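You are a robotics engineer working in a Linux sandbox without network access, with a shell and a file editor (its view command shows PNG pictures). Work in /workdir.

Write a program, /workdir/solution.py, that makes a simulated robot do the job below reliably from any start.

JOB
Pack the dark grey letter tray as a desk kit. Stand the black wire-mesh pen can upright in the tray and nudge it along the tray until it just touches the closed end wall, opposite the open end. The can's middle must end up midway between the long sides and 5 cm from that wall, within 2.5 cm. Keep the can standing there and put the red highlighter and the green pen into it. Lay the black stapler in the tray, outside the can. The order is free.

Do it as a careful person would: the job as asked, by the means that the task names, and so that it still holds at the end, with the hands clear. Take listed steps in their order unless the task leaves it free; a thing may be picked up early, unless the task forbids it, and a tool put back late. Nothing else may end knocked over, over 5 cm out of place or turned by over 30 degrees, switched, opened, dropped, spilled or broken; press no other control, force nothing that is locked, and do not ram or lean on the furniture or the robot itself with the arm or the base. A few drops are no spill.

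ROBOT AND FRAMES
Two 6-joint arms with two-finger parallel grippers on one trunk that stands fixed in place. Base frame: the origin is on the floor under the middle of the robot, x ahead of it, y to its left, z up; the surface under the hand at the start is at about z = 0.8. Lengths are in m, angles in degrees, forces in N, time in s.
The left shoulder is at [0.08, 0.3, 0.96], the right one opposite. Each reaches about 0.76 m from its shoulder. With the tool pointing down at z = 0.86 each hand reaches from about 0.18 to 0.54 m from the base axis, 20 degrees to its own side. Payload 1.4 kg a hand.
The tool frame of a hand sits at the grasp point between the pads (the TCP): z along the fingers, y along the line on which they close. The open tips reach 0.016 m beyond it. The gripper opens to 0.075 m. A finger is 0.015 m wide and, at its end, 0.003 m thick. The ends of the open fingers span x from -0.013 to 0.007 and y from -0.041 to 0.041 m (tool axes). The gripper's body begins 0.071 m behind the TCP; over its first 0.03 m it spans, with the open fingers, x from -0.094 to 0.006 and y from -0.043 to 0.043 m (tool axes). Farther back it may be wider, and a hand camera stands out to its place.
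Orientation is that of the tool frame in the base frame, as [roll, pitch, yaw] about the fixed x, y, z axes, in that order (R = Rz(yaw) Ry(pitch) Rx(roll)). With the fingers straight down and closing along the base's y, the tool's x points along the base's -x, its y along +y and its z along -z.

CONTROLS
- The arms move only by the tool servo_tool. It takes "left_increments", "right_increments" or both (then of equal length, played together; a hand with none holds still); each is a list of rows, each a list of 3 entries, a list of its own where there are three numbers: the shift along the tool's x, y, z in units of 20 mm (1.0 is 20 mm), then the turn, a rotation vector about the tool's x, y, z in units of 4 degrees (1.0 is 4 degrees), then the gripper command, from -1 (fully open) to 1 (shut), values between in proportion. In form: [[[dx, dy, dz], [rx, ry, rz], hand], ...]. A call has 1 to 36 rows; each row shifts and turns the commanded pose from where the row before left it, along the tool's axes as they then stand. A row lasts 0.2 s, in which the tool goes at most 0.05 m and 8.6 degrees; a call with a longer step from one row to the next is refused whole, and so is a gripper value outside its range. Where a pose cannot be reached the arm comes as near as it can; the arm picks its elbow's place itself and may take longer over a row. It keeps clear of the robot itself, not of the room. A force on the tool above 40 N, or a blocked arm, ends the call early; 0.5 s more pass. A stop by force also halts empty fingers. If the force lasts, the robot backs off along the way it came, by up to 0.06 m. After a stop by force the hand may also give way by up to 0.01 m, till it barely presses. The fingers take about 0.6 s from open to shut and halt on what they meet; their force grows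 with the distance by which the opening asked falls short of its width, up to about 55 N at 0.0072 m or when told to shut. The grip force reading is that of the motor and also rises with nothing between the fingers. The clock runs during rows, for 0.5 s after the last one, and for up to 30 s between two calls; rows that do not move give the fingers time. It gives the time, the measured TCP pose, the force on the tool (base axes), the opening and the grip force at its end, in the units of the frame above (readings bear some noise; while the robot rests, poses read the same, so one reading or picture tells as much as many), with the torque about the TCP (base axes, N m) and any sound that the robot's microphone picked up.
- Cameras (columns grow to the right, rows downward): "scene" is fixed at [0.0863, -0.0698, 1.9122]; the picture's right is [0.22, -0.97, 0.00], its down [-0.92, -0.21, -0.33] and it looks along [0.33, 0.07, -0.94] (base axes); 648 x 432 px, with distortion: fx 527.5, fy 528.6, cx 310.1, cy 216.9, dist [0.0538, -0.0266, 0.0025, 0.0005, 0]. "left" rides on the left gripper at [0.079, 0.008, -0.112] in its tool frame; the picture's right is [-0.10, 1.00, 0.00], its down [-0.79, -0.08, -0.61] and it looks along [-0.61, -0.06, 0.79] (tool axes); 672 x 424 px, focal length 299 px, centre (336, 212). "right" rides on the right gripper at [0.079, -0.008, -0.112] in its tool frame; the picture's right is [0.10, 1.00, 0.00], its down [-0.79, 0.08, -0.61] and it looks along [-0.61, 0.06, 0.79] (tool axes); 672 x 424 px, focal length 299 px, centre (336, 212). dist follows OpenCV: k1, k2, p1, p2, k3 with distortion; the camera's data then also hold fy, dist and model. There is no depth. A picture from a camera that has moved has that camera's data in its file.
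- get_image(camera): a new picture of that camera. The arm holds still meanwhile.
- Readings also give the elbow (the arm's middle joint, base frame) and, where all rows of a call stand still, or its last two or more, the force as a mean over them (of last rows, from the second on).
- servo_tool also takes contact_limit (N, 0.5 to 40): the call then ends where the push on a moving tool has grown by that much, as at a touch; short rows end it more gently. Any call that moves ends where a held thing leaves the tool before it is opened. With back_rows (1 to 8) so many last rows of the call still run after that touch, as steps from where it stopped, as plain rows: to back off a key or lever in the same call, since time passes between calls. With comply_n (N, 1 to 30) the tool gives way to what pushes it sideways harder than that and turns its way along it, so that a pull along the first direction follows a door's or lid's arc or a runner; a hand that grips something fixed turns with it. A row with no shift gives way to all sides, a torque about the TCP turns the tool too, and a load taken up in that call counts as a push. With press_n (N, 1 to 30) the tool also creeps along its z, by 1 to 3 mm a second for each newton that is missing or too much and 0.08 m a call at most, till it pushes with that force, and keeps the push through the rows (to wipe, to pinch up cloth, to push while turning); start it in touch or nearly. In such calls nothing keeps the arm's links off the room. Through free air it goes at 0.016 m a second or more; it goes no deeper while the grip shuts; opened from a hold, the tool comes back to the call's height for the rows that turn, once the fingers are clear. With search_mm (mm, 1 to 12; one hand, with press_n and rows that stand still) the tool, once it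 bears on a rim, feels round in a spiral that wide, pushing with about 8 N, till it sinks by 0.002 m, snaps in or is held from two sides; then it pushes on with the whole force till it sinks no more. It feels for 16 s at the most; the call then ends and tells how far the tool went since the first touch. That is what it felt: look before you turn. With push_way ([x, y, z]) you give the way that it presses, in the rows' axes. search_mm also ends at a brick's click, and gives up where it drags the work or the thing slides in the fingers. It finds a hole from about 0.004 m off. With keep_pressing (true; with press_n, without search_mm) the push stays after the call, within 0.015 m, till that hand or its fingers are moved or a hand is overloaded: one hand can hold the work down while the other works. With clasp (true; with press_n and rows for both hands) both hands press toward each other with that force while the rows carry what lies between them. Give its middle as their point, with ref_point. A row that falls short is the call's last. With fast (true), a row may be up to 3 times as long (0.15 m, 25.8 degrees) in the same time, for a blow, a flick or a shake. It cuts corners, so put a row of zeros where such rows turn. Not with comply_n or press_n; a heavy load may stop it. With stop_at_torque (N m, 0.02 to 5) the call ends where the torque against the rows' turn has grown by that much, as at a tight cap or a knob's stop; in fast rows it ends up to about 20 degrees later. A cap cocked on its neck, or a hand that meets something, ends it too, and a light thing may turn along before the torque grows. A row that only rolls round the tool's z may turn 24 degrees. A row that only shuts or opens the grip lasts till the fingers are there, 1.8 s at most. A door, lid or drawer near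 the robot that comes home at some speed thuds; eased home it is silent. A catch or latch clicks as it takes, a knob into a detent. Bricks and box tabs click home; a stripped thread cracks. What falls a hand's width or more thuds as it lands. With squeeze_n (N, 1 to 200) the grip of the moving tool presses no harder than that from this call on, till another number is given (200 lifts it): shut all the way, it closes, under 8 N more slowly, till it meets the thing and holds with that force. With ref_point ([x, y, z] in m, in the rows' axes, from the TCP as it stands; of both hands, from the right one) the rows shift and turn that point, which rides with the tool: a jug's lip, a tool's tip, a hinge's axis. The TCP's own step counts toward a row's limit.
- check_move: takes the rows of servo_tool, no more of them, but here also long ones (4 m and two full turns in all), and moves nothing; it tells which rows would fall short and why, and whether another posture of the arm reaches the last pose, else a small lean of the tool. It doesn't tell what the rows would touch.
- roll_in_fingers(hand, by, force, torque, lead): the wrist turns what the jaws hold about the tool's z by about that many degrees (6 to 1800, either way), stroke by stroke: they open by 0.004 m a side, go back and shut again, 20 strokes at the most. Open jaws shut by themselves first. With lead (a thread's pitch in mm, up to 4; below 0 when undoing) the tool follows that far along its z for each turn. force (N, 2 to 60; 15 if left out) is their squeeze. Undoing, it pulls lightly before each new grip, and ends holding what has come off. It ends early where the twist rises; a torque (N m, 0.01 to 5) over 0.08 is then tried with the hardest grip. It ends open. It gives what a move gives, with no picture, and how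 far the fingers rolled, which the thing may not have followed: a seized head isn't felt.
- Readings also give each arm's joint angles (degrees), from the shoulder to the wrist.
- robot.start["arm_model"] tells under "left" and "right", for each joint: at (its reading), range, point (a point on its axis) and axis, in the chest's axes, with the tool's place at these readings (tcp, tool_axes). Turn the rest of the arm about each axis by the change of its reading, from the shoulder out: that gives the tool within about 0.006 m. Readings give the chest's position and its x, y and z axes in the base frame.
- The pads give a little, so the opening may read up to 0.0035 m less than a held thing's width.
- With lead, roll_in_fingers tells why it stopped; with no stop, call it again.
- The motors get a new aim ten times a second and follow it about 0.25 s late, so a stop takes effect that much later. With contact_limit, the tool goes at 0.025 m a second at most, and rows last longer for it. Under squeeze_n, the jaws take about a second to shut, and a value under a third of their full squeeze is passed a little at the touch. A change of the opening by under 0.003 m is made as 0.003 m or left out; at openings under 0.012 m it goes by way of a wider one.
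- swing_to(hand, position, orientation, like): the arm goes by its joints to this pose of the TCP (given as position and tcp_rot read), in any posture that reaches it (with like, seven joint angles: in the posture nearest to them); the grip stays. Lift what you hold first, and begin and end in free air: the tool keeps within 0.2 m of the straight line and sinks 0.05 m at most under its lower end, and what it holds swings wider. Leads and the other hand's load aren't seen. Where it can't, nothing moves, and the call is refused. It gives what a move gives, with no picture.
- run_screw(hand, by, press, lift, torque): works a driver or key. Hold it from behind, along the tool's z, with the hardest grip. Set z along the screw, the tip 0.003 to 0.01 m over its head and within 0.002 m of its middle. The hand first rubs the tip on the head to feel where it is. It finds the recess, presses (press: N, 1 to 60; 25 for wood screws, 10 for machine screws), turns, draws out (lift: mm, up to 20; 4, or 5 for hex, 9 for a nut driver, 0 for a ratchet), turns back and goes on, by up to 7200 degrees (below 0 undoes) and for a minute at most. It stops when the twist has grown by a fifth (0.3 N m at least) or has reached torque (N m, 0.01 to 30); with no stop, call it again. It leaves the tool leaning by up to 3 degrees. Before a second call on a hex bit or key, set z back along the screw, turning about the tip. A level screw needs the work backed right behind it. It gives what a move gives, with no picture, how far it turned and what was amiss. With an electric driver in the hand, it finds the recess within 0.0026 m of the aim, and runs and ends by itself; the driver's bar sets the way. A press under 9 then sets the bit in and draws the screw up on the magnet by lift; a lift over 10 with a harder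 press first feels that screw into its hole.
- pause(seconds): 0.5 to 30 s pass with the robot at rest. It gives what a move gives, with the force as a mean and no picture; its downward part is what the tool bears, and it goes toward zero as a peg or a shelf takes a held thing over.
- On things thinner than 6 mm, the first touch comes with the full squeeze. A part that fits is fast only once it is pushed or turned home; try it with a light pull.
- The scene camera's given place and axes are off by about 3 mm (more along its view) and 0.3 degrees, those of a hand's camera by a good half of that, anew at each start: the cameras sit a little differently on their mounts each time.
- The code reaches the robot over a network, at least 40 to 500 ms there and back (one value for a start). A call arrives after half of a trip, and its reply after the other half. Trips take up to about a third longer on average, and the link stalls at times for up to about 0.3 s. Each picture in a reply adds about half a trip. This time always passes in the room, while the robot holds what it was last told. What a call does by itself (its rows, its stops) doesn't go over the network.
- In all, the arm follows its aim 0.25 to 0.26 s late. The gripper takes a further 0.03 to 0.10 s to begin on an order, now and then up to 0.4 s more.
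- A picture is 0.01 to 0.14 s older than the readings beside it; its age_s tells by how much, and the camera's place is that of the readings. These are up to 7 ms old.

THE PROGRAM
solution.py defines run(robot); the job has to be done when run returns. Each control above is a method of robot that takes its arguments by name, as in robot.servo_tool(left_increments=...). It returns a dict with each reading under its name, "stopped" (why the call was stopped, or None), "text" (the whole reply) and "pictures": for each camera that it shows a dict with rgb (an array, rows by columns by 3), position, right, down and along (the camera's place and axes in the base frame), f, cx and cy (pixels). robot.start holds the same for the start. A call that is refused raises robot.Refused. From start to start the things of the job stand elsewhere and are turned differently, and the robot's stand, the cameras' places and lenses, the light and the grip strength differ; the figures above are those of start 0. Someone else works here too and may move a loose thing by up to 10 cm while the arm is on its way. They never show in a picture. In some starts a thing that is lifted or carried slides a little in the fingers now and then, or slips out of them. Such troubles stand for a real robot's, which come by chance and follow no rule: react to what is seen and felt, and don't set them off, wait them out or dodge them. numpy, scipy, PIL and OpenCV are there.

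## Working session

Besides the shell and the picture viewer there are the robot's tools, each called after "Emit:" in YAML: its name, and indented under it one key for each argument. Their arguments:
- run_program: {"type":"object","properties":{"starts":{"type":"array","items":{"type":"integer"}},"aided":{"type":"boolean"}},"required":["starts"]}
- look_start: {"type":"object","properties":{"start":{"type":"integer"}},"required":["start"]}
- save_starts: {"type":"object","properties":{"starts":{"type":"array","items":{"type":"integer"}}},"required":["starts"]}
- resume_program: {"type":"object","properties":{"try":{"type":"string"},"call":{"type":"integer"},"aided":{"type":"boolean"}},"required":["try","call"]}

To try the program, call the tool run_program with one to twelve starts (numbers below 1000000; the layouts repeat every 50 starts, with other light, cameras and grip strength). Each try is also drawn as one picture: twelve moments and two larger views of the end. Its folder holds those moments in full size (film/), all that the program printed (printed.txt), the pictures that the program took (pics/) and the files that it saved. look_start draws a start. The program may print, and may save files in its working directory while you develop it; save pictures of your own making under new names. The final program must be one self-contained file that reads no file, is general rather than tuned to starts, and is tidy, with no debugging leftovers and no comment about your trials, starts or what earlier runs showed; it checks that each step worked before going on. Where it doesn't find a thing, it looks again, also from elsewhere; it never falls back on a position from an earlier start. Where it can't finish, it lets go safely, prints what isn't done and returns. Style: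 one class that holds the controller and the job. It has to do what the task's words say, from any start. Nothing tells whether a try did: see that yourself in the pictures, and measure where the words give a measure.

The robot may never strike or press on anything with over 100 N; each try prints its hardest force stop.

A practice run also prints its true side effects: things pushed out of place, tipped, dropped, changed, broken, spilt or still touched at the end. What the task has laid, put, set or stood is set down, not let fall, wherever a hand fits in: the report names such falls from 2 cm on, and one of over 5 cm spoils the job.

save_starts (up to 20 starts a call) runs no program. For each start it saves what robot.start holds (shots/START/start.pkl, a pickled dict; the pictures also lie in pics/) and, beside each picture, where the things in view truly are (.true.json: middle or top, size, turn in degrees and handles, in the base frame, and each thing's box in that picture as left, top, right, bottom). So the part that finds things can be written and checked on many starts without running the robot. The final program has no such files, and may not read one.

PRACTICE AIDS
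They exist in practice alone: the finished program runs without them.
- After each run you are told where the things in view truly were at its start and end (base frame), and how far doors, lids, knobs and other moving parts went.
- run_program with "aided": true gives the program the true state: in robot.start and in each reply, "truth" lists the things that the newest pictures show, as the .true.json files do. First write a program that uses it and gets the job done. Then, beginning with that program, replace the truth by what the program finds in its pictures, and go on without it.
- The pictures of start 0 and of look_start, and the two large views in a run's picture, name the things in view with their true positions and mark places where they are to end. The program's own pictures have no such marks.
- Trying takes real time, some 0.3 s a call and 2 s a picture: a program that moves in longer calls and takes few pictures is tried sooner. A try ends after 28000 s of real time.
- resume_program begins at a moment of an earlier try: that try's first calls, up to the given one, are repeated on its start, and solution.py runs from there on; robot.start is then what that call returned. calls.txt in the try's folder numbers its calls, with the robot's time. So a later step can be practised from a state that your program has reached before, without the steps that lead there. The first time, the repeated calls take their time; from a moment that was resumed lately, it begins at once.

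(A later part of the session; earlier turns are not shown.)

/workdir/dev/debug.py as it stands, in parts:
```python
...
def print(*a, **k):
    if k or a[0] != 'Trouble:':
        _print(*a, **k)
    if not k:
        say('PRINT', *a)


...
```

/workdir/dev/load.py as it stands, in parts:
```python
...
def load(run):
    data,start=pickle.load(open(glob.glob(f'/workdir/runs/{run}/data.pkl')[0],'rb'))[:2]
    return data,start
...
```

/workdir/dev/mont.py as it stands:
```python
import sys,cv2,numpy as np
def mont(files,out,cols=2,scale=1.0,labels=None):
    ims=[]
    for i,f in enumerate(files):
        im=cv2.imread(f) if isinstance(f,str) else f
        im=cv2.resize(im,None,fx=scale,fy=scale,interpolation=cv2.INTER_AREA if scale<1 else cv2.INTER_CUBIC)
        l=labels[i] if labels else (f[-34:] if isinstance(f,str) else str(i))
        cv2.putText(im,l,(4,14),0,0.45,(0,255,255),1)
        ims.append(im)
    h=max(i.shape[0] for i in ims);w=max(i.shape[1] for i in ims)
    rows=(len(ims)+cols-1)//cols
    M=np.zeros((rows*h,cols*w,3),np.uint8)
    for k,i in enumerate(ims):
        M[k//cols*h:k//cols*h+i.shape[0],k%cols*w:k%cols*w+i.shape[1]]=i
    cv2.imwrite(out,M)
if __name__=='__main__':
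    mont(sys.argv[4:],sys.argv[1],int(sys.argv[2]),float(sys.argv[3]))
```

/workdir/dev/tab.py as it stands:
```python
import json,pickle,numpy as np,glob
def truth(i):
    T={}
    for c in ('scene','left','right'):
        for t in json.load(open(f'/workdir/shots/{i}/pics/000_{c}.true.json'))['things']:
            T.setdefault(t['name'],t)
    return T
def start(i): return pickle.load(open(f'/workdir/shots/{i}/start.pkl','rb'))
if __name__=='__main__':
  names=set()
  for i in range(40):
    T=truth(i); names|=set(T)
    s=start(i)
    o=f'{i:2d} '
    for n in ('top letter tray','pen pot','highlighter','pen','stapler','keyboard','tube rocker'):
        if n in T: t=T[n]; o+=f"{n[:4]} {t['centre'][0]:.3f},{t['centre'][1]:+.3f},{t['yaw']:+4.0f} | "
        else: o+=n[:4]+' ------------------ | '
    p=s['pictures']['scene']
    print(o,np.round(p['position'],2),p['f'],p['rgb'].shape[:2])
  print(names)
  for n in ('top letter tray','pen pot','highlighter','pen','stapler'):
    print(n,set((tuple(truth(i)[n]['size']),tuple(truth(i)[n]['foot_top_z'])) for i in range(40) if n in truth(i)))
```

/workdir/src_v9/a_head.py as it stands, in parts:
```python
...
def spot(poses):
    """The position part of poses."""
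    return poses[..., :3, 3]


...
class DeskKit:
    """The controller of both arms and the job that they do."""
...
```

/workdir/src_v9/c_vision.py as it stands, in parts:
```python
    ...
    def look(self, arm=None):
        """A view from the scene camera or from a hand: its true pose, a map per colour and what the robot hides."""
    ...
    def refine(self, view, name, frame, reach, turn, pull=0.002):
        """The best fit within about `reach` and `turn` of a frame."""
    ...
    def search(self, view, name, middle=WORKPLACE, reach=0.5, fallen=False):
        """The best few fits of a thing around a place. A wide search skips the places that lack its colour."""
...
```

View /workdir/runs/032_start331/film.png

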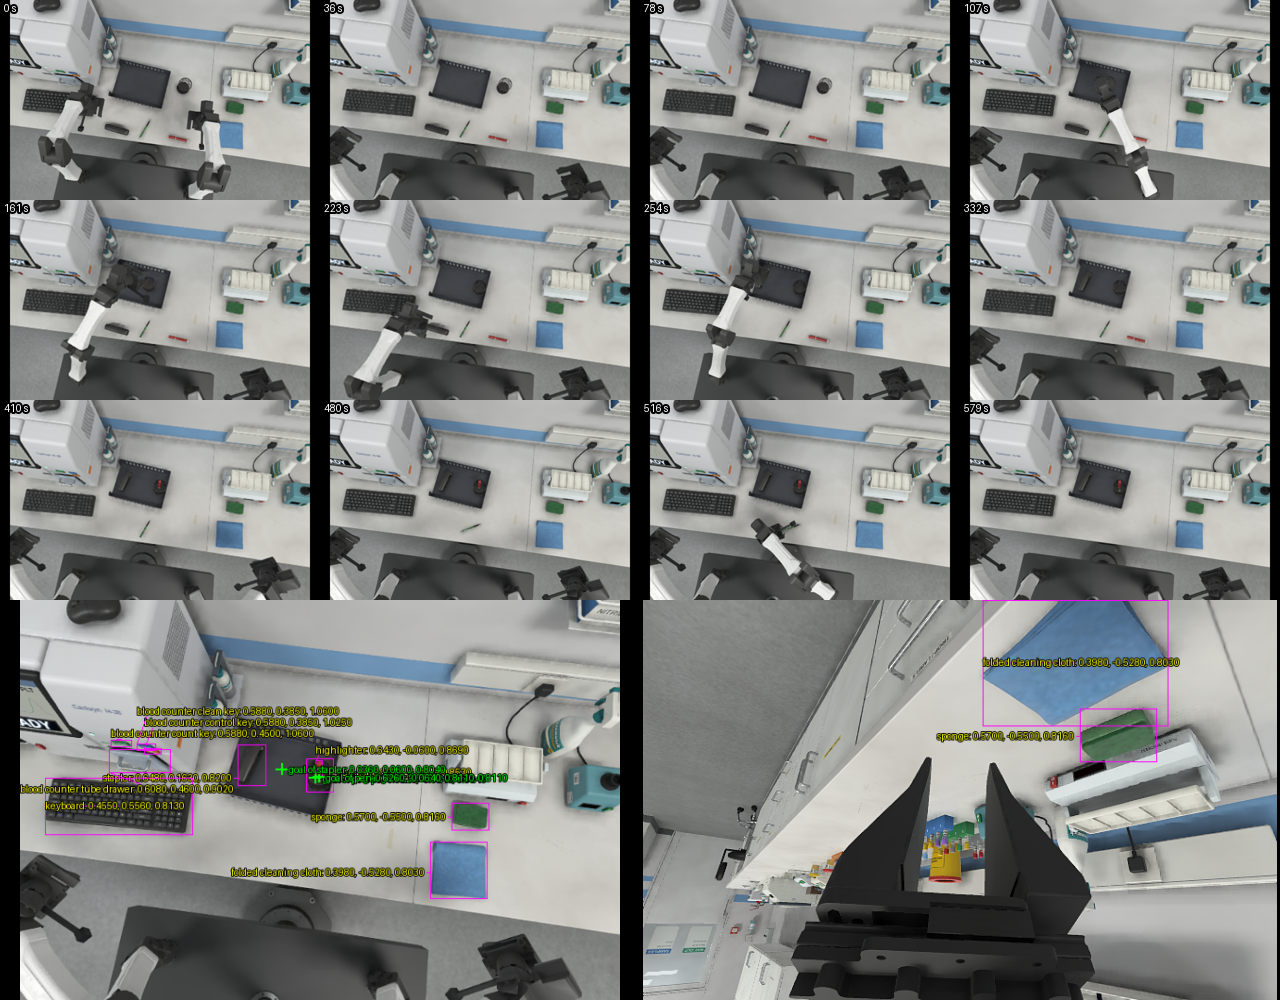

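View /workdir/runs/032_start335/film.png

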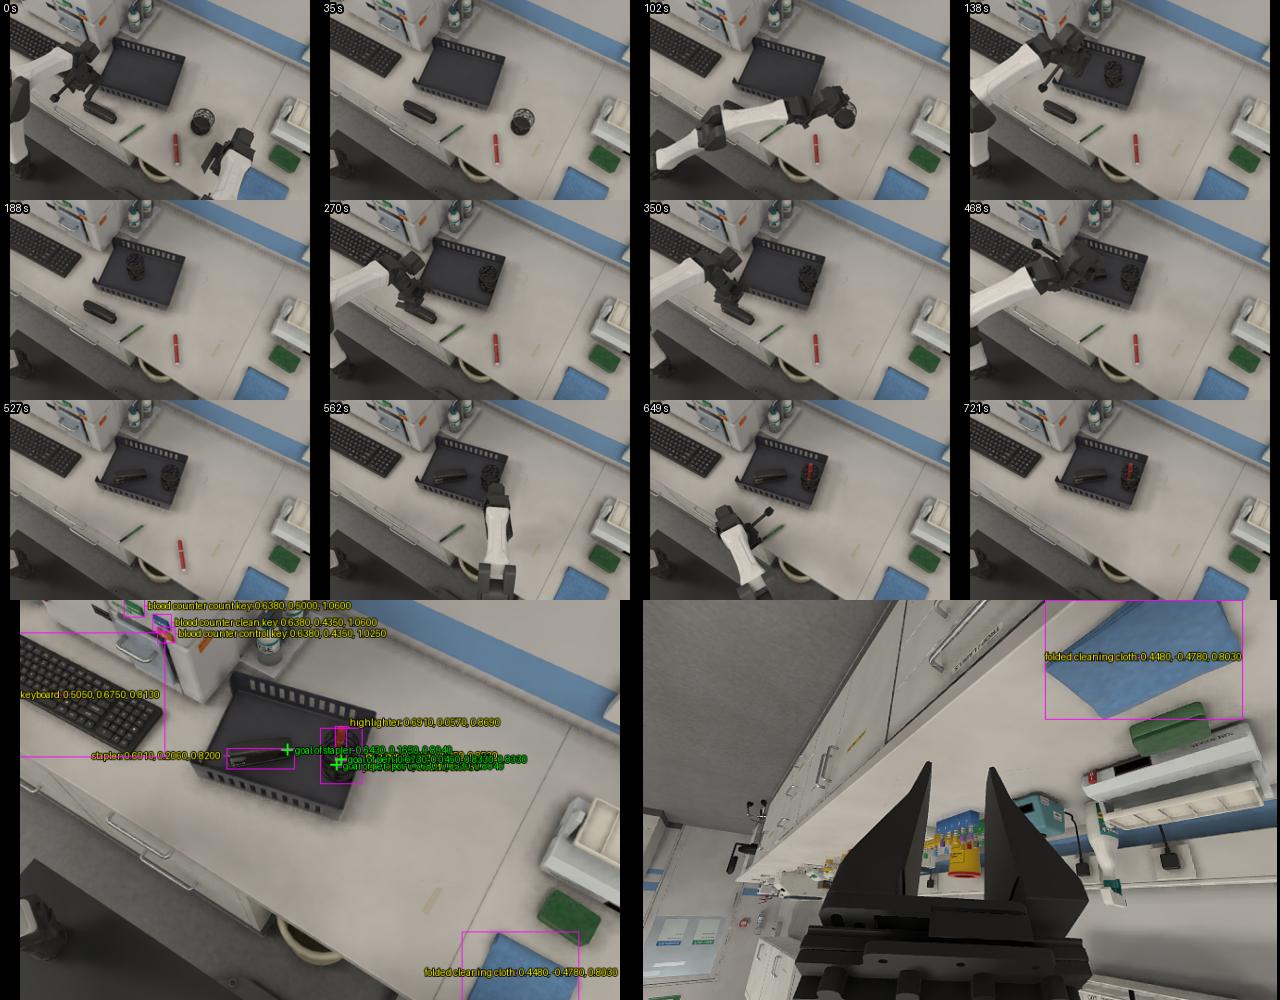

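```bash
cd /workdir && export OMP_NUM_THREADS=1 OPENBLAS_NUM_THREADS=1; python3 dev/mont.py dev/o.png 2 1 runs/032_start331/pics/260_right.png $(ls runs/032_start335/pics/*.png | tail -1); cd dev; cat > tm.py <<'P'
# tray pose in each scene picture of an unaided run
from load import *
import json,os
from PIL import Image
run=sys.argv[1]
from tab import start as st
files=sorted(glob.glob(f'/workdir/runs/{run}/pics/*_scene.png'))
def pic(f):
    j=json.load(open(f[:-4]+'.json'));j={k:np.array(v) if isinstance(v,list) else v for k,v in j.items()};j['rgb']=np.array(Image.open(f).convert('RGB'));return j
S=dict(st(int(run.split('start')[1])%50));S['pictures']=dict(S['pictures'],scene=pic(files[0]))
r=Record(start=S);s=DeskKit(r);s.robot_mask=lambda v:np.zeros(v.maps.shape[1:],np.uint8);T=None
for f in files[1:]:
    p=pic(f);r.get_image=lambda camera:{'pictures':{camera:p}};v=s.look()
    if T is None: T=T0=s.search(v,'tray')[0].frame
    fit=s.refine(v,'tray',T,0.006,2);T=fit.frame
    print(os.path.basename(f)[:3],(spot(inv(T0)@T)[:2]*1e3).round(),round(fit.score,2),end=' | ')
P
python3 tm.py 032_start335
```

```text
007 [ 0. -0.] 0.77 | 008 [-0. -0.] 0.77 | 027 [-0.  0.] 0.77 | 035 [0. 0.] 0.67 | 052 [-0.  0.] 0.6 | 065 [ 0. -0.] 0.77 | 079 [-0.  1.] 0.62 | 083 [-0.  0.] 0.77 | 095 [-0.  0.] 0.7 | 110 [0. 0.] 0.78 | 122 [0. 0.] 0.74 | 135 [0. 0.] 0.78 | 147 [0. 0.] 0.77 | 160 [0. 0.] 0.79 | 171 [0. 0.] 0.77 | 185 [0. 0.] 0.76 | 197 [9. 9.] 0.78 | 216 [9. 9.] 0.78 | 230 [9. 9.] 0.78 | 241 [9. 9.] 0.71 | 254 [10.  9.] 0.58 | 265 [9. 9.] 0.79 | 277 [9. 9.] 0.79 | 291 [9. 9.] 0.67 | 302 [9. 9.] 0.79 | 
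```

View /workdir/dev/o.png

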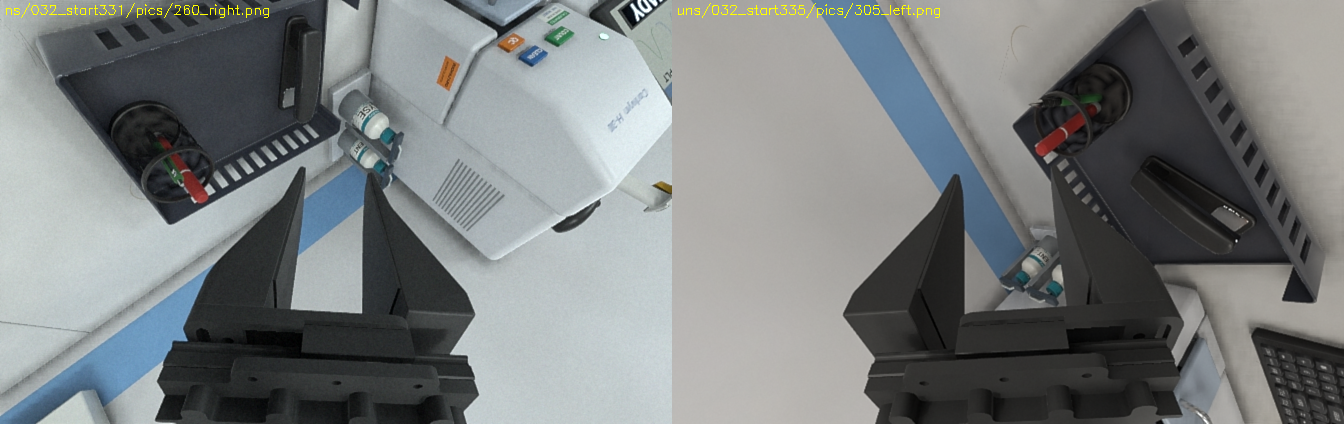

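```bash
cd /workdir && ls runs/032_start335/pics/*.png | awk -F/ '{n=substr($4,1,3)+0; if(n>=183&&n<=200) print}' | tr '\n' ' '; python3 dev/mont.py dev/o.png 3 0.7 $(ls runs/032_start335/pics/*.png | awk -F/ '{n=substr($4,1,3)+0; if(n>=183&&n<=204) print}' | head -9)
```

```text
runs/032_start335/pics/185_scene.png runs/032_start335/pics/187_left.png runs/032_start335/pics/189_left.png runs/032_start335/pics/197_scene.png runs/032_start335/pics/198_left.png runs/032_start335/pics/200_left.png 
```

View /workdir/dev/o.png

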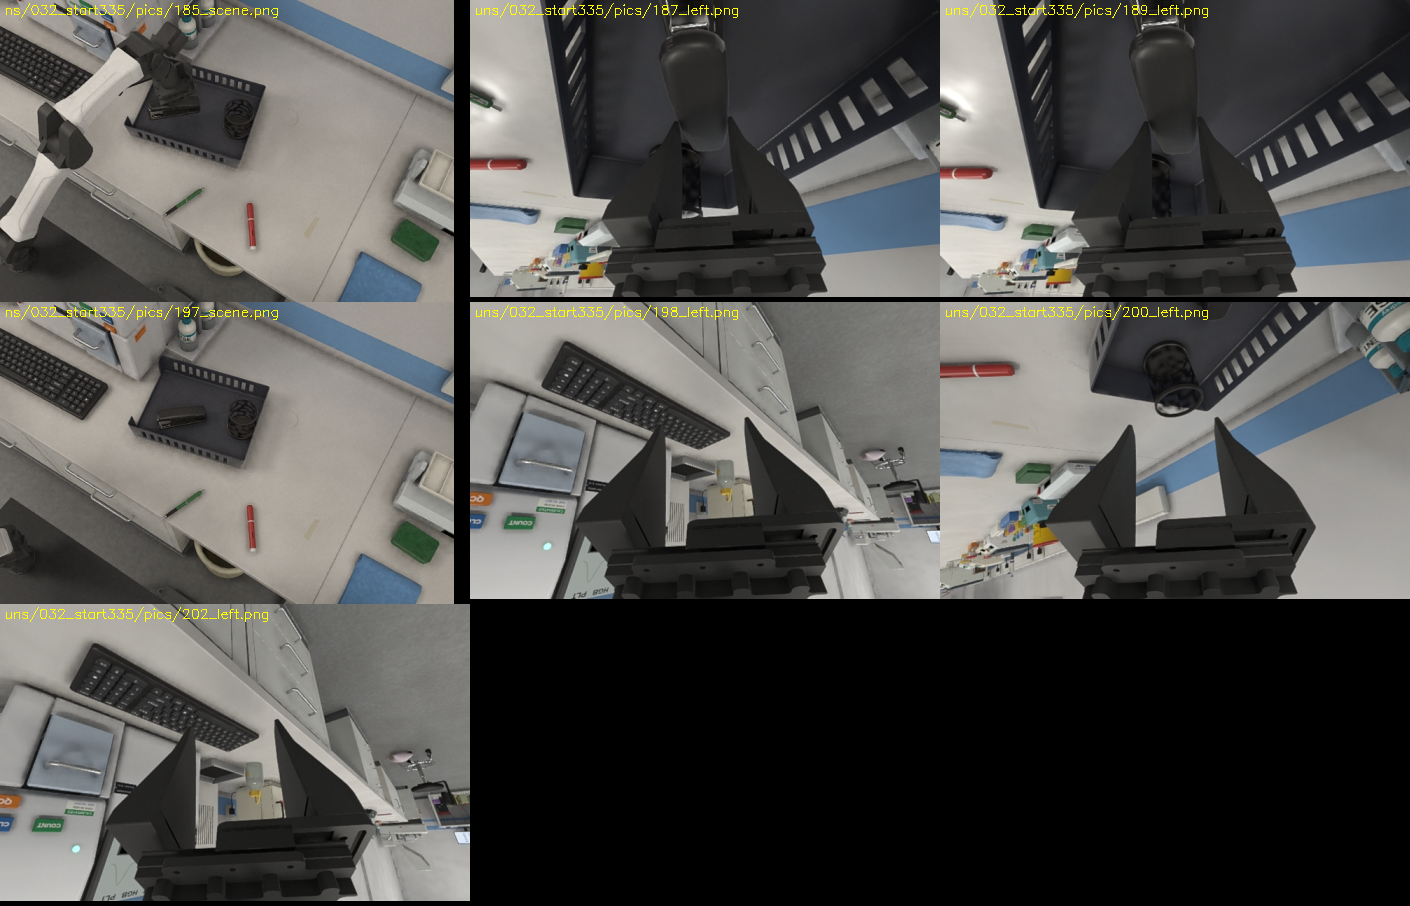

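Emit:
run_program:
  starts: [40,41,42,43,44,45,46,47,48,49]

```text
start 40: the program ran to its end; ended at 520 s after 232 calls; force stops 0; side effects: none; picture: runs/033_start40/film.png
truly, at the start (base frame, m): pen pot middle [0.698, -0.006, 0.849], turned -22.0 degrees; letter tray top [0.68, 0.37, 0.804], turned 180.0 degrees; highlighter middle [0.554, 0.019, 0.808], turned 5.0 degrees; pen middle [0.423, 0.239, 0.805], turned -116.0 degrees; stapler middle [0.42, 0.395, 0.816], turned -88.0 degrees; stapler arm middle [0.42, 0.394, 0.841], turned to -0.0 degrees (shut 0.0, open 9.0); folded cleaning cloth middle [0.498, -0.328, 0.803], its own corners [[0.416, -0.251, 0.801], [0.416, -0.258, 0.803], [0.42, -0.258, 0.804], [0.427, -0.254, 0.805]], 27% lying open; sponge middle [0.67, -0.35, 0.816]; top letter tray middle [0.68, 0.37, 0.835], turned 180.0 degrees; tube rocker power switch middle [0.731, -0.505, 0.821], turned to -12.0 degrees (shut -12.0, open 12.0); tip cabinet top drawer middle [0.603, -0.528, 0.613], slid to 0.0 (shut 0.0, open 0.4); tube rocker middle [0.82, -0.4, 0.852], turned -90.0 degrees; tube rocker cradle middle [0.83, -0.4, 0.894], turned to 0.0 degrees (shut -22.0, open 22.0)
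truly, at the end (base frame, m): pen pot middle [0.692, 0.246, 0.853], turned -6.0 degrees; letter tray top [0.69, 0.37, 0.804], turned 179.0 degrees; highlighter middle [0.706, 0.24, 0.869], turned 6.0 degrees; pen middle [0.711, 0.257, 0.875], turned -167.0 degrees; stapler middle [0.707, 0.367, 0.82], turned -166.0 degrees; folded cleaning cloth middle [0.498, -0.328, 0.803], its own corners [[0.416, -0.251, 0.801], [0.416, -0.258, 0.803], [0.42, -0.258, 0.804], [0.427, -0.254, 0.805]], 27% lying open
truly, parts that move: stapler arm turns from 0 (shut) to 9 (open) degrees: -0 at the start, -0 to -0 on the way, -0 at the end; tube rocker power switch turns from -12 (shut) to 12 (open) degrees: -12 at the start, -12 to -12 on the way, -12 at the end; tip cabinet top drawer slides from 0 (shut) to 400 (open) mm: 0 at the start, 0 to 0 on the way, 0 at the end; tube rocker cradle turns from -22 (shut) to 22 (open) degrees: 0 at the start, 0 to 0 on the way, 0 at the end; blood counter clean key slides from 0 (shut) to 2 (open) mm: -0 at the start, -0 to -0 on the way, -0 at the end; blood counter control key slides from 0 (shut) to 2 (open) mm: -0 at the start, -0 to -0 on the way, -0 at the end; blood counter tube drawer slides from 0 (shut) to 110 (open) mm: 0 at the start, 0 to 0 on the way, 0 at the end; blood counter count key slides from 0 (shut) to 2 (open) mm: -0 at the start, -0 to -0 on the way, -0 at the end
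The desk kit is packed.

start 41: the program ran to its end; ended at 664 s after 251 calls; force stops 0; side effects: none; picture: runs/033_start41/film.png
truly, at the start (base frame, m): pen pot middle [0.65, -0.237, 0.849], turned -88.0 degrees; letter tray top [0.637, 0.063, 0.804], turned 48.0 degrees; highlighter middle [0.454, -0.223, 0.808], turned 37.0 degrees; pen middle [0.347, -0.12, 0.805], turned 31.0 degrees; stapler middle [0.351, 0.081, 0.816], turned -77.0 degrees; folded cleaning cloth middle [0.398, -0.428, 0.803], its own corners [[0.316, -0.351, 0.801], [0.316, -0.358, 0.803], [0.32, -0.358, 0.804], [0.327, -0.354, 0.805]], 27% lying open; stapler arm middle [0.351, 0.08, 0.841], turned to -0.0 degrees (shut 0.0, open 9.0); keyboard middle [0.455, 0.515, 0.813], turned -88.0 degrees; sponge middle [0.57, -0.45, 0.816]; blood counter control key middle [0.588, 0.485, 1.025], slid to -0.0 (shut 0.0, open 0.002); blood counter clean key middle [0.588, 0.485, 1.06], slid to -0.0 (shut 0.0, open 0.002); top letter tray middle [0.637, 0.063, 0.835], turned 48.0 degrees; blood counter tube drawer middle [0.608, 0.56, 0.902], slid to 0.0 (shut 0.0, open 0.11); tube rocker middle [0.72, -0.5, 0.852], turned -90.0 degrees; tube rocker cradle middle [0.73, -0.5, 0.894], turned to 0.0 degrees (shut -22.0, open 22.0); tube rocker power switch middle [0.631, -0.605, 0.821], turned to -12.0 degrees (shut -12.0, open 12.0)
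truly, at the end (base frame, m): pen pot middle [0.544, 0.152, 0.853], turned -43.0 degrees; highlighter middle [0.565, 0.146, 0.869], turned 0.0 degrees; pen middle [0.539, 0.16, 0.867], turned 0.0 degrees; stapler middle [0.632, 0.039, 0.82], turned -18.0 degrees; folded cleaning cloth middle [0.398, -0.428, 0.803], its own corners [[0.316, -0.351, 0.801], [0.316, -0.358, 0.803], [0.32, -0.358, 0.804], [0.327, -0.354, 0.805]], 27% lying open; keyboard middle [0.455, 0.515, 0.813], turned -88.0 degrees; blood counter control key middle [0.588, 0.485, 1.025], slid to -0.0 (shut 0.0, open 0.002); blood counter clean key middle [0.588, 0.485, 1.06], slid to -0.0 (shut 0.0, open 0.002); blood counter tube drawer middle [0.608, 0.56, 0.902], slid to 0.0 (shut 0.0, open 0.11); sponge middle [0.57, -0.45, 0.816]
truly, parts that move: stapler arm turns from 0 (shut) to 9 (open) degrees: -0 at the start, -0 to -0 on the way, -0 at the end; blood counter control key slides from 0 (shut) to 2 (open) mm: -0 at the start, -0 to -0 on the way, -0 at the end; blood counter clean key slides from 0 (shut) to 2 (open) mm: -0 at the start, -0 to -0 on the way, -0 at the end; blood counter tube drawer slides from 0 (shut) to 110 (open) mm: 0 at the start, 0 to 0 on the way, 0 at the end; tube rocker cradle turns from -22 (shut) to 22 (open) degrees: 0 at the start, 0 to 0 on the way, 0 at the end; tube rocker power switch turns from -12 (shut) to 12 (open) degrees: -12 at the start, -12 to -12 on the way, -12 at the end; blood counter count key slides from 0 (shut) to 2 (open) mm: -0 at the start, -0 to -0 on the way, -0 at the end; blood counter lyse feed arm turns from 0 (shut) to 90 (open) degrees: -0 at the start, -0 to -0 on the way, -0 at the end
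Trouble: the right hand does not see the highlighter where it was
The desk kit is packed.

start 42: the program ran to its end; ended at 658 s after 255 calls; force stops 0; side effects: none; picture: runs/033_start42/film.png
truly, at the start (base frame, m): pen pot middle [0.647, -0.106, 0.849], turned 42.0 degrees; letter tray top [0.641, 0.157, 0.804], turned -169.0 degrees; highlighter middle [0.476, -0.127, 0.808], turned -66.0 degrees; pen middle [0.34, 0.142, 0.805], turned 161.0 degrees; stapler middle [0.385, 0.287, 0.816], turned -23.0 degrees; stapler arm middle [0.386, 0.286, 0.841], turned to -0.0 degrees (shut 0.0, open 9.0); folded cleaning cloth middle [0.398, -0.328, 0.803], its own corners [[0.316, -0.251, 0.801], [0.316, -0.258, 0.803], [0.32, -0.258, 0.804], [0.327, -0.254, 0.805]], 27% lying open; sponge middle [0.57, -0.35, 0.816]; top letter tray middle [0.641, 0.157, 0.835], turned -169.0 degrees; tube rocker power switch middle [0.631, -0.505, 0.821], turned to -12.0 degrees (shut -12.0, open 12.0); tube rocker middle [0.72, -0.4, 0.852], turned -90.0 degrees; tube rocker cradle middle [0.73, -0.4, 0.894], turned to 0.0 degrees (shut -22.0, open 22.0); keyboard middle [0.494, 0.71, 0.813], turned -88.0 degrees; counter's lyse bottle middle [0.785, 0.485, 0.884], turned -90.0 degrees
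truly, at the end (base frame, m): pen pot middle [0.666, 0.034, 0.853], turned 78.0 degrees; letter tray top [0.642, 0.156, 0.804], turned -169.0 degrees; highlighter middle [0.661, 0.036, 0.863], turned 28.0 degrees; pen middle [0.654, 0.015, 0.875], turned -153.0 degrees; stapler middle [0.617, 0.228, 0.82], turned -23.0 degrees; folded cleaning cloth middle [0.398, -0.328, 0.803], its own corners [[0.316, -0.251, 0.801], [0.316, -0.258, 0.803], [0.32, -0.258, 0.804], [0.327, -0.254, 0.805]], 27% lying open; keyboard middle [0.494, 0.71, 0.813], turned -88.0 degrees; sponge middle [0.57, -0.35, 0.816]
truly, parts that move: stapler arm turns from 0 (shut) to 9 (open) degrees: -0 at the start, -0 to -0 on the way, -0 at the end; tube rocker power switch turns from -12 (shut) to 12 (open) degrees: -12 at the start, -12 to -12 on the way, -12 at the end; tube rocker cradle turns from -22 (shut) to 22 (open) degrees: 0 at the start, 0 to 0 on the way, 0 at the end; blood counter control key slides from 0 (shut) to 2 (open) mm: -0 at the start, -0 to -0 on the way, -0 at the end; blood counter tube drawer slides from 0 (shut) to 110 (open) mm: 0 at the start, 0 to 0 on the way, 0 at the end; blood counter lyse feed arm turns from 0 (shut) to 90 (open) degrees: -0 at the start, -0 to -0 on the way, -0 at the end; blood counter clean key slides from 0 (shut) to 2 (open) mm: -0 at the start, -0 to -0 on the way, -0 at the end; blood counter count key slides from 0 (shut) to 2 (open) mm: -0 at the start, -0 to -0 on the way, -0 at the end
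Trouble: the right arm was stopped: stopped in row 7 (right hand): the held thing left the tool; the commanded pose is now the measured one
Trouble: the right hand does not see the pen where it was
The desk kit is packed.

start 43: the program ran to its end; ended at 618 s after 263 calls; force stops 0; side effects: none; picture: runs/033_start43/film.png
truly, at the start (base frame, m): pen pot middle [0.599, -0.136, 0.849], turned 115.0 degrees; letter tray top [0.644, 0.203, 0.804], turned 22.0 degrees; highlighter middle [0.432, -0.138, 0.808], turned 143.0 degrees; pen middle [0.377, 0.036, 0.805], turned 104.0 degrees; stapler middle [0.363, 0.257, 0.816], turned 90.0 degrees; stapler arm middle [0.363, 0.258, 0.841], turned to -0.0 degrees (shut 0.0, open 9.0); folded cleaning cloth middle [0.448, -0.328, 0.803], its own corners [[0.366, -0.251, 0.801], [0.366, -0.258, 0.803], [0.37, -0.258, 0.804], [0.377, -0.254, 0.805]], 27% lying open; sponge middle [0.62, -0.35, 0.816]; top letter tray middle [0.644, 0.203, 0.835], turned 22.0 degrees; tube rocker middle [0.77, -0.4, 0.852], turned -90.0 degrees; tube rocker cradle middle [0.78, -0.4, 0.894], turned to 0.0 degrees (shut -22.0, open 22.0); keyboard middle [0.444, 0.71, 0.813], turned -88.0 degrees; blood counter tube drawer middle [0.658, 0.66, 0.902], slid to 0.0 (shut 0.0, open 0.11)
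truly, at the end (base frame, m): pen pot middle [0.598, 0.32, 0.853], turned -167.0 degrees; highlighter middle [0.589, 0.327, 0.866], turned 176.0 degrees; pen middle [0.594, 0.312, 0.867], turned -4.0 degrees; stapler middle [0.625, 0.183, 0.82], turned 141.0 degrees; folded cleaning cloth middle [0.448, -0.328, 0.803], its own corners [[0.366, -0.251, 0.801], [0.366, -0.258, 0.803], [0.37, -0.258, 0.804], [0.377, -0.254, 0.805]], 27% lying open; keyboard middle [0.444, 0.71, 0.813], turned -88.0 degrees
truly, parts that move: stapler arm turns from 0 (shut) to 9 (open) degrees: -0 at the start, -0 to -0 on the way, -0 at the end; tube rocker cradle turns from -22 (shut) to 22 (open) degrees: 0 at the start, 0 to 0 on the way, 0 at the end; blood counter tube drawer slides from 0 (shut) to 110 (open) mm: 0 at the start, 0 to 0 on the way, 0 at the end; blood counter control key slides from 0 (shut) to 2 (open) mm: -0 at the start, -0 to -0 on the way, -0 at the end; blood counter lyse feed arm turns from 0 (shut) to 90 (open) degrees: -0 at the start, -0 to -0 on the way, -0 at the end; blood counter diluent feed arm turns from 0 (shut) to 90 (open) degrees: -0 at the start, -0 to -0 on the way, -0 at the end; tube rocker power switch turns from -12 (shut) to 12 (open) degrees: -12 at the start, -12 to -12 on the way, -12 at the end; blood counter clean key slides from 0 (shut) to 2 (open) mm: -0 at the start, -0 to -0 on the way, -0 at the end
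Trouble: the left arm was stopped: stopped in row 8 (left hand): the held thing left the tool; the commanded pose is now the measured one
The desk kit is packed.

start 44: the program ran to its end; ended at 564 s after 226 calls; force stops 0; side effects: none; picture: runs/033_start44/film.png
truly, at the start (base frame, m): pen pot middle [0.706, -0.256, 0.849], turned -174.0 degrees; letter tray top [0.639, 0.076, 0.804], turned -178.0 degrees; highlighter middle [0.52, -0.216, 0.808], turned -164.0 degrees; pen middle [0.495, -0.155, 0.805], turned -167.0 degrees; stapler middle [0.406, 0.18, 0.816], turned -145.0 degrees; stapler arm middle [0.405, 0.179, 0.841], turned to -0.0 degrees (shut 0.0, open 9.0); folded cleaning cloth middle [0.448, -0.428, 0.803], its own corners [[0.366, -0.351, 0.801], [0.366, -0.358, 0.803], [0.37, -0.358, 0.804], [0.377, -0.354, 0.805]], 27% lying open; keyboard middle [0.505, 0.512, 0.813], turned -88.0 degrees; sponge middle [0.62, -0.45, 0.816]; blood counter control key middle [0.638, 0.485, 1.025], slid to -0.0 (shut 0.0, open 0.002); top letter tray middle [0.639, 0.076, 0.835], turned -178.0 degrees; blood counter clean key middle [0.638, 0.485, 1.06], slid to -0.0 (shut 0.0, open 0.002); blood counter tube drawer middle [0.658, 0.56, 0.902], slid to 0.0 (shut 0.0, open 0.11); blood counter count key middle [0.638, 0.55, 1.06], slid to -0.0 (shut 0.0, open 0.002); tube rocker power switch middle [0.681, -0.605, 0.821], turned to -12.0 degrees (shut -12.0, open 12.0); tube rocker middle [0.77, -0.5, 0.852], turned -90.0 degrees
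truly, at the end (base frame, m): pen pot middle [0.643, -0.049, 0.853], turned -164.0 degrees; letter tray top [0.639, 0.076, 0.804], turned -178.0 degrees; highlighter middle [0.637, -0.047, 0.864], turned -155.0 degrees; pen middle [0.652, -0.043, 0.868], turned 87.0 degrees; stapler middle [0.639, 0.182, 0.82], turned -177.0 degrees; folded cleaning cloth middle [0.448, -0.428, 0.803], its own corners [[0.366, -0.351, 0.801], [0.366, -0.358, 0.803], [0.37, -0.358, 0.804], [0.377, -0.354, 0.805]], 27% lying open; keyboard middle [0.505, 0.512, 0.813], turned -88.0 degrees; blood counter control key middle [0.638, 0.485, 1.025], slid to -0.0 (shut 0.0, open 0.002); blood counter clean key middle [0.638, 0.485, 1.06], slid to -0.0 (shut 0.0, open 0.002); blood counter count key middle [0.638, 0.55, 1.06], slid to -0.0 (shut 0.0, open 0.002)
truly, parts that move: stapler arm turns from 0 (shut) to 9 (open) degrees: -0 at the start, -0 to -0 on the way, -0 at the end; blood counter control key slides from 0 (shut) to 2 (open) mm: -0 at the start, -0 to -0 on the way, -0 at the end; blood counter clean key slides from 0 (shut) to 2 (open) mm: -0 at the start, -0 to -0 on the way, -0 at the end; blood counter tube drawer slides from 0 (shut) to 110 (open) mm: 0 at the start, 0 to 0 on the way, 0 at the end; blood counter count key slides from 0 (shut) to 2 (open) mm: -0 at the start, -0 to -0 on the way, -0 at the end; tube rocker power switch turns from -12 (shut) to 12 (open) degrees: -12 at the start, -12 to -12 on the way, -12 at the end; tube rocker cradle turns from -22 (shut) to 22 (open) degrees: 0 at the start, 0 to 0 on the way, 0 at the end; blood counter lyse feed arm turns from 0 (shut) to 90 (open) degrees: -0 at the start, -0 to -0 on the way, -0 at the end
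The desk kit is packed.

start 45: the program ran to its end; ended at 673 s after 246 calls; force stops 0; side effects: none; picture: runs/033_start45/film.png
truly, at the start (base frame, m): pen pot middle [0.646, -0.247, 0.849], turned 31.0 degrees; letter tray top [0.613, -0.009, 0.804], turned -83.0 degrees; highlighter middle [0.407, -0.201, 0.808], turned -159.0 degrees; pen middle [0.292, -0.061, 0.805], turned -96.0 degrees; stapler middle [0.293, 0.128, 0.816], turned 52.0 degrees; folded cleaning cloth middle [0.348, -0.478, 0.803], its own corners [[0.266, -0.401, 0.801], [0.266, -0.408, 0.803], [0.27, -0.408, 0.804], [0.277, -0.404, 0.805]], 27% lying open; stapler arm middle [0.294, 0.129, 0.841], turned to -0.0 degrees (shut 0.0, open 9.0); keyboard middle [0.405, 0.495, 0.813], turned -88.0 degrees; sponge middle [0.52, -0.5, 0.816]; blood counter tube drawer middle [0.558, 0.51, 0.902], slid to 0.0 (shut 0.0, open 0.11); counter's lyse bottle middle [0.735, 0.335, 0.884], turned -90.0 degrees; blood counter lyse feed arm middle [0.751, 0.335, 0.958], turned to -0.0 degrees (shut 0.0, open 90.0); top letter tray middle [0.613, -0.009, 0.835], turned -83.0 degrees; tube rocker middle [0.67, -0.55, 0.852], turned -90.0 degrees; tube rocker cradle middle [0.68, -0.55, 0.894], turned to 0.0 degrees (shut -22.0, open 22.0); tube rocker power switch middle [0.581, -0.655, 0.821], turned to -12.0 degrees (shut -12.0, open 12.0)
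truly, at the end (base frame, m): pen pot middle [0.739, 0.003, 0.853], turned 52.0 degrees; letter tray top [0.617, -0.008, 0.804], turned -83.0 degrees; highlighter middle [0.733, -0.004, 0.863], turned -24.0 degrees; pen middle [0.735, 0.017, 0.869], turned 174.0 degrees; stapler middle [0.567, -0.021, 0.82], turned 26.0 degrees; folded cleaning cloth middle [0.348, -0.478, 0.803], its own corners [[0.266, -0.401, 0.801], [0.266, -0.408, 0.803], [0.27, -0.408, 0.804], [0.277, -0.404, 0.805]], 27% lying open; keyboard middle [0.405, 0.495, 0.813], turned -88.0 degrees; sponge middle [0.52, -0.5, 0.816]
truly, parts that move: stapler arm turns from 0 (shut) to 9 (open) degrees: -0 at the start, -0 to -0 on the way, -0 at the end; blood counter tube drawer slides from 0 (shut) to 110 (open) mm: 0 at the start, 0 to 0 on the way, 0 at the end; blood counter lyse feed arm turns from 0 (shut) to 90 (open) degrees: -0 at the start, -0 to -0 on the way, -0 at the end; tube rocker cradle turns from -22 (shut) to 22 (open) degrees: 0 at the start, 0 to 0 on the way, 0 at the end; tube rocker power switch turns from -12 (shut) to 12 (open) degrees: -12 at the start, -12 to -12 on the way, -12 at the end; blood counter count key slides from 0 (shut) to 2 (open) mm: -0 at the start, -0 to -0 on the way, -0 at the end; blood counter clean key slides from 0 (shut) to 2 (open) mm: -0 at the start, -0 to -0 on the way, -0 at the end; blood counter control key slides from 0 (shut) to 2 (open) mm: -0 at the start, -0 to -0 on the way, -0 at the end
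The desk kit is packed.

start 46: the program ran to its end; ended at 866 s after 319 calls; force stops 0; side effects: none; picture: runs/033_start46/film.png
truly, at the start (base frame, m): pen pot middle [0.62, -0.219, 0.849], turned 0.0 degrees; letter tray top [0.696, 0.027, 0.804], turned 167.0 degrees; highlighter middle [0.43, -0.195, 0.808], turned 16.0 degrees; pen middle [0.432, 0.045, 0.805], turned -102.0 degrees; stapler middle [0.427, 0.24, 0.816], turned -164.0 degrees; stapler arm middle [0.426, 0.24, 0.841], turned to -0.0 degrees (shut 0.0, open 9.0); folded cleaning cloth middle [0.448, -0.378, 0.803], its own corners [[0.366, -0.301, 0.801], [0.366, -0.308, 0.803], [0.37, -0.308, 0.804], [0.377, -0.304, 0.805]], 27% lying open; sponge middle [0.62, -0.4, 0.816]; keyboard middle [0.505, 0.561, 0.813], turned -88.0 degrees; tube rocker power switch middle [0.681, -0.555, 0.821], turned to -12.0 degrees (shut -12.0, open 12.0); blood counter tube drawer middle [0.658, 0.61, 0.902], slid to 0.0 (shut 0.0, open 0.11); tube rocker middle [0.77, -0.45, 0.852], turned -90.0 degrees; tube rocker cradle middle [0.78, -0.45, 0.894], turned to 0.0 degrees (shut -22.0, open 22.0); top letter tray middle [0.696, 0.027, 0.835], turned 167.0 degrees
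truly, at the end (base frame, m): pen pot middle [0.672, -0.095, 0.853], turned 32.0 degrees; letter tray top [0.697, 0.026, 0.804], turned 167.0 degrees; highlighter middle [0.668, -0.089, 0.863], turned -166.0 degrees; pen middle [0.682, -0.087, 0.867], turned -77.0 degrees; stapler middle [0.714, 0.115, 0.82], turned 169.0 degrees; folded cleaning cloth middle [0.448, -0.378, 0.803], its own corners [[0.366, -0.301, 0.801], [0.366, -0.308, 0.803], [0.37, -0.308, 0.804], [0.377, -0.304, 0.805]], 27% lying open; keyboard middle [0.505, 0.561, 0.813], turned -88.0 degrees
truly, parts that move: stapler arm turns from 0 (shut) to 9 (open) degrees: -0 at the start, -0 to -0 on the way, -0 at the end; tube rocker power switch turns from -12 (shut) to 12 (open) degrees: -12 at the start, -12 to -12 on the way, -12 at the end; blood counter tube drawer slides from 0 (shut) to 110 (open) mm: 0 at the start, 0 to 0 on the way, 0 at the end; tube rocker cradle turns from -22 (shut) to 22 (open) degrees: 0 at the start, 0 to 0 on the way, 0 at the end; blood counter control key slides from 0 (shut) to 2 (open) mm: -0 at the start, -0 to -0 on the way, -0 at the end; blood counter clean key slides from 0 (shut) to 2 (open) mm: -0 at the start, -0 to -0 on the way, -0 at the end; blood counter lyse feed arm turns from 0 (shut) to 90 (open) degrees: -0 at the start, -0 to -0 on the way, -0 at the end; blood counter count key slides from 0 (shut) to 2 (open) mm: -0 at the start, -0 to -0 on the way, -0 at the end
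Trouble: the pen is no longer where it was
Trouble: the pen is no longer where it was
Trouble: the pen is no longer where it was
Trouble: the pen is no longer where it was
Trouble: the pen is no longer where it was
Trouble: the left arm was stopped: stopped in row 6 (left hand): the held thing left the tool; the commanded pose is now the measured one
The desk kit is packed.

start 47: the program ran to its end; ended at 683 s after 285 calls; force stops 0; side effects: none; picture: runs/033_start47/film.png
truly, at the start (base frame, m): pen pot middle [0.683, 0.04, 0.849], turned 3.0 degrees; letter tray top [0.733, 0.279, 0.804], turned 98.0 degrees; highlighter middle [0.552, 0.035, 0.808], turned 132.0 degrees; pen middle [0.45, 0.197, 0.805], turned 34.0 degrees; stapler middle [0.433, 0.427, 0.816], turned 26.0 degrees; folded cleaning cloth middle [0.498, -0.328, 0.803], its own corners [[0.416, -0.251, 0.801], [0.416, -0.258, 0.803], [0.42, -0.258, 0.804], [0.427, -0.254, 0.805]], 27% lying open; stapler arm middle [0.434, 0.428, 0.841], turned to -0.0 degrees (shut 0.0, open 9.0); sponge middle [0.67, -0.35, 0.816]; top letter tray middle [0.733, 0.279, 0.835], turned 98.0 degrees; tube rocker power switch middle [0.731, -0.505, 0.821], turned to -12.0 degrees (shut -12.0, open 12.0); tip cabinet top drawer middle [0.603, -0.528, 0.613], slid to 0.0 (shut 0.0, open 0.4); tube rocker middle [0.82, -0.4, 0.852], turned -90.0 degrees; blood counter clean key middle [0.688, 0.585, 1.06], slid to -0.0 (shut 0.0, open 0.002); tube rocker cradle middle [0.83, -0.4, 0.894], turned to 0.0 degrees (shut -22.0, open 22.0)
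truly, at the end (base frame, m): pen pot middle [0.613, 0.26, 0.853], turned 35.0 degrees; letter tray top [0.734, 0.279, 0.804], turned 98.0 degrees; highlighter middle [0.61, 0.253, 0.864], turned 172.0 degrees; pen middle [0.606, 0.273, 0.868], turned 5.0 degrees; stapler middle [0.764, 0.307, 0.82], turned -8.0 degrees; folded cleaning cloth middle [0.498, -0.328, 0.803], its own corners [[0.416, -0.251, 0.801], [0.416, -0.258, 0.803], [0.42, -0.258, 0.804], [0.427, -0.254, 0.805]], 27% lying open
truly, parts that move: stapler arm turns from 0 (shut) to 9 (open) degrees: -0 at the start, -0 to -0 on the way, -0 at the end; tube rocker power switch turns from -12 (shut) to 12 (open) degrees: -12 at the start, -12 to -12 on the way, -12 at the end; tip cabinet top drawer slides from 0 (shut) to 400 (open) mm: 0 at the start, 0 to 0 on the way, 0 at the end; blood counter clean key slides from 0 (shut) to 2 (open) mm: -0 at the start, -0 to -0 on the way, -0 at the end; tube rocker cradle turns from -22 (shut) to 22 (open) degrees: 0 at the start, 0 to 0 on the way, 0 at the end; blood counter count key slides from 0 (shut) to 2 (open) mm: -0 at the start, -0 to -0 on the way, -0 at the end; blood counter control key slides from 0 (shut) to 2 (open) mm: -0 at the start, -0 to -0 on the way, -0 at the end; blood counter lyse feed arm turns from 0 (shut) to 90 (open) degrees: -0 at the start, -0 to -0 on the way, -0 at the end
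Trouble: the left hand does not see the highlighter where it was
The desk kit is packed.

start 48: the program ran to its end; ended at 619 s after 237 calls; force stops 0; side effects: none; picture: runs/033_start48/film.png
truly, at the start (base frame, m): pen pot middle [0.66, -0.191, 0.849], turned -81.0 degrees; letter tray top [0.609, 0.07, 0.804], turned 180.0 degrees; highlighter middle [0.423, -0.233, 0.808], turned -11.0 degrees; pen middle [0.431, -0.036, 0.805], turned 63.0 degrees; stapler middle [0.404, 0.228, 0.816], turned -100.0 degrees; stapler arm middle [0.404, 0.227, 0.841], turned to -0.0 degrees (shut 0.0, open 9.0); folded cleaning cloth middle [0.498, -0.428, 0.803], its own corners [[0.416, -0.351, 0.801], [0.416, -0.358, 0.803], [0.42, -0.358, 0.804], [0.427, -0.354, 0.805]], 27% lying open; sponge middle [0.67, -0.45, 0.816]; top letter tray middle [0.609, 0.07, 0.835], turned 180.0 degrees; keyboard middle [0.488, 0.61, 0.813], turned -88.0 degrees; writing leaf runner board middle [0.61, -0.073, 0.697], slid to 0.0 (shut 0.0, open 0.2); blood counter control key middle [0.688, 0.485, 1.025], slid to -0.0 (shut 0.0, open 0.002); blood counter clean key middle [0.688, 0.485, 1.06], slid to -0.0 (shut 0.0, open 0.002); blood counter tube drawer middle [0.708, 0.56, 0.902], slid to 0.0 (shut 0.0, open 0.11)
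truly, at the end (base frame, m): pen pot middle [0.613, -0.056, 0.853], turned -76.0 degrees; letter tray top [0.609, 0.069, 0.804], turned 179.0 degrees; highlighter middle [0.628, -0.052, 0.869], turned 129.0 degrees; pen middle [0.597, -0.069, 0.874], turned -121.0 degrees; stapler middle [0.615, 0.161, 0.82], turned 163.0 degrees; keyboard middle [0.488, 0.61, 0.813], turned -88.0 degrees; folded cleaning cloth middle [0.498, -0.428, 0.803], its own corners [[0.416, -0.351, 0.801], [0.416, -0.358, 0.803], [0.42, -0.358, 0.804], [0.427, -0.354, 0.805]], 27% lying open
truly, parts that move: stapler arm turns from 0 (shut) to 9 (open) degrees: -0 at the start, -0 to -0 on the way, -0 at the end; writing leaf runner board slides from 0 (shut) to 200 (open) mm: 0 at the start, 0 to 0 on the way, 0 at the end; blood counter control key slides from 0 (shut) to 2 (open) mm: -0 at the start, -0 to -0 on the way, -0 at the end; blood counter clean key slides from 0 (shut) to 2 (open) mm: -0 at the start, -0 to -0 on the way, -0 at the end; blood counter tube drawer slides from 0 (shut) to 110 (open) mm: 0 at the start, 0 to 0 on the way, 0 at the end; blood counter lyse feed arm turns from 0 (shut) to 90 (open) degrees: -0 at the start, -0 to -0 on the way, -0 at the end; tube rocker cradle turns from -22 (shut) to 22 (open) degrees: 0 at the start, 0 to 0 on the way, 0 at the end; tube rocker power switch turns from -12 (shut) to 12 (open) degrees: -12 at the start, -12 to -12 on the way, -12 at the end
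Trouble: the right arm was stopped: stopped in row 7 (right hand): the held thing left the tool; the commanded pose is now the measured one
Trouble: the left arm was stopped: stopped in row 14 (left hand): the held thing left the tool; the commanded pose is now the measured one
The desk kit is packed.

start 49: the program ran to its end; ended at 413 s after 183 calls; force stops 0; side effects: none; picture: runs/033_start49/film.png
truly, at the start (base frame, m): pen pot middle [0.592, -0.024, 0.849], turned 166.0 degrees; letter tray top [0.63, 0.359, 0.804], turned 180.0 degrees; highlighter middle [0.543, 0.114, 0.808], turned 80.0 degrees; pen middle [0.37, 0.173, 0.805], turned -45.0 degrees; stapler middle [0.43, 0.431, 0.816], turned -110.0 degrees; folded cleaning cloth middle [0.448, -0.328, 0.803], its own corners [[0.366, -0.251, 0.801], [0.366, -0.258, 0.803], [0.37, -0.258, 0.804], [0.377, -0.254, 0.805]], 27% lying open; stapler arm middle [0.43, 0.43, 0.841], turned to -0.0 degrees (shut 0.0, open 9.0); sponge middle [0.62, -0.35, 0.816]; top letter tray middle [0.63, 0.359, 0.835], turned 180.0 degrees; tube rocker middle [0.77, -0.4, 0.852], turned -90.0 degrees; blood counter tube drawer middle [0.658, 0.66, 0.902], slid to 0.0 (shut 0.0, open 0.11)
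truly, at the end (base frame, m): pen pot middle [0.636, 0.235, 0.853], turned -144.0 degrees; highlighter middle [0.651, 0.25, 0.869], turned -121.0 degrees; pen middle [0.66, 0.235, 0.876], turned 23.0 degrees; stapler middle [0.632, 0.351, 0.82], turned -166.0 degrees; folded cleaning cloth middle [0.448, -0.328, 0.803], its own corners [[0.366, -0.251, 0.801], [0.366, -0.258, 0.803], [0.37, -0.258, 0.804], [0.377, -0.254, 0.805]], 27% lying open
truly, parts that move: stapler arm turns from 0 (shut) to 9 (open) degrees: -0 at the start, -0 to -0 on the way, -0 at the end; blood counter tube drawer slides from 0 (shut) to 110 (open) mm: 0 at the start, 0 to 0 on the way, 0 at the end; blood counter control key slides from 0 (shut) to 2 (open) mm: -0 at the start, -0 to -0 on the way, -0 at the end; blood counter clean key slides from 0 (shut) to 2 (open) mm: -0 at the start, -0 to -0 on the way, -0 at the end; blood counter lyse feed arm turns from 0 (shut) to 90 (open) degrees: -0 at the start, -0 to -0 on the way, -0 at the end; blood counter diluent feed arm turns from 0 (shut) to 90 (open) degrees: -0 at the start, -0 to -0 on the way, -0 at the end; tube rocker cradle turns from -22 (shut) to 22 (open) degrees: 0 at the start, 0 to 0 on the way, 0 at the end; blood counter count key slides from 0 (shut) to 2 (open) mm: -0 at the start, -0 to -0 on the way, -0 at the end
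The desk kit is packed.
```

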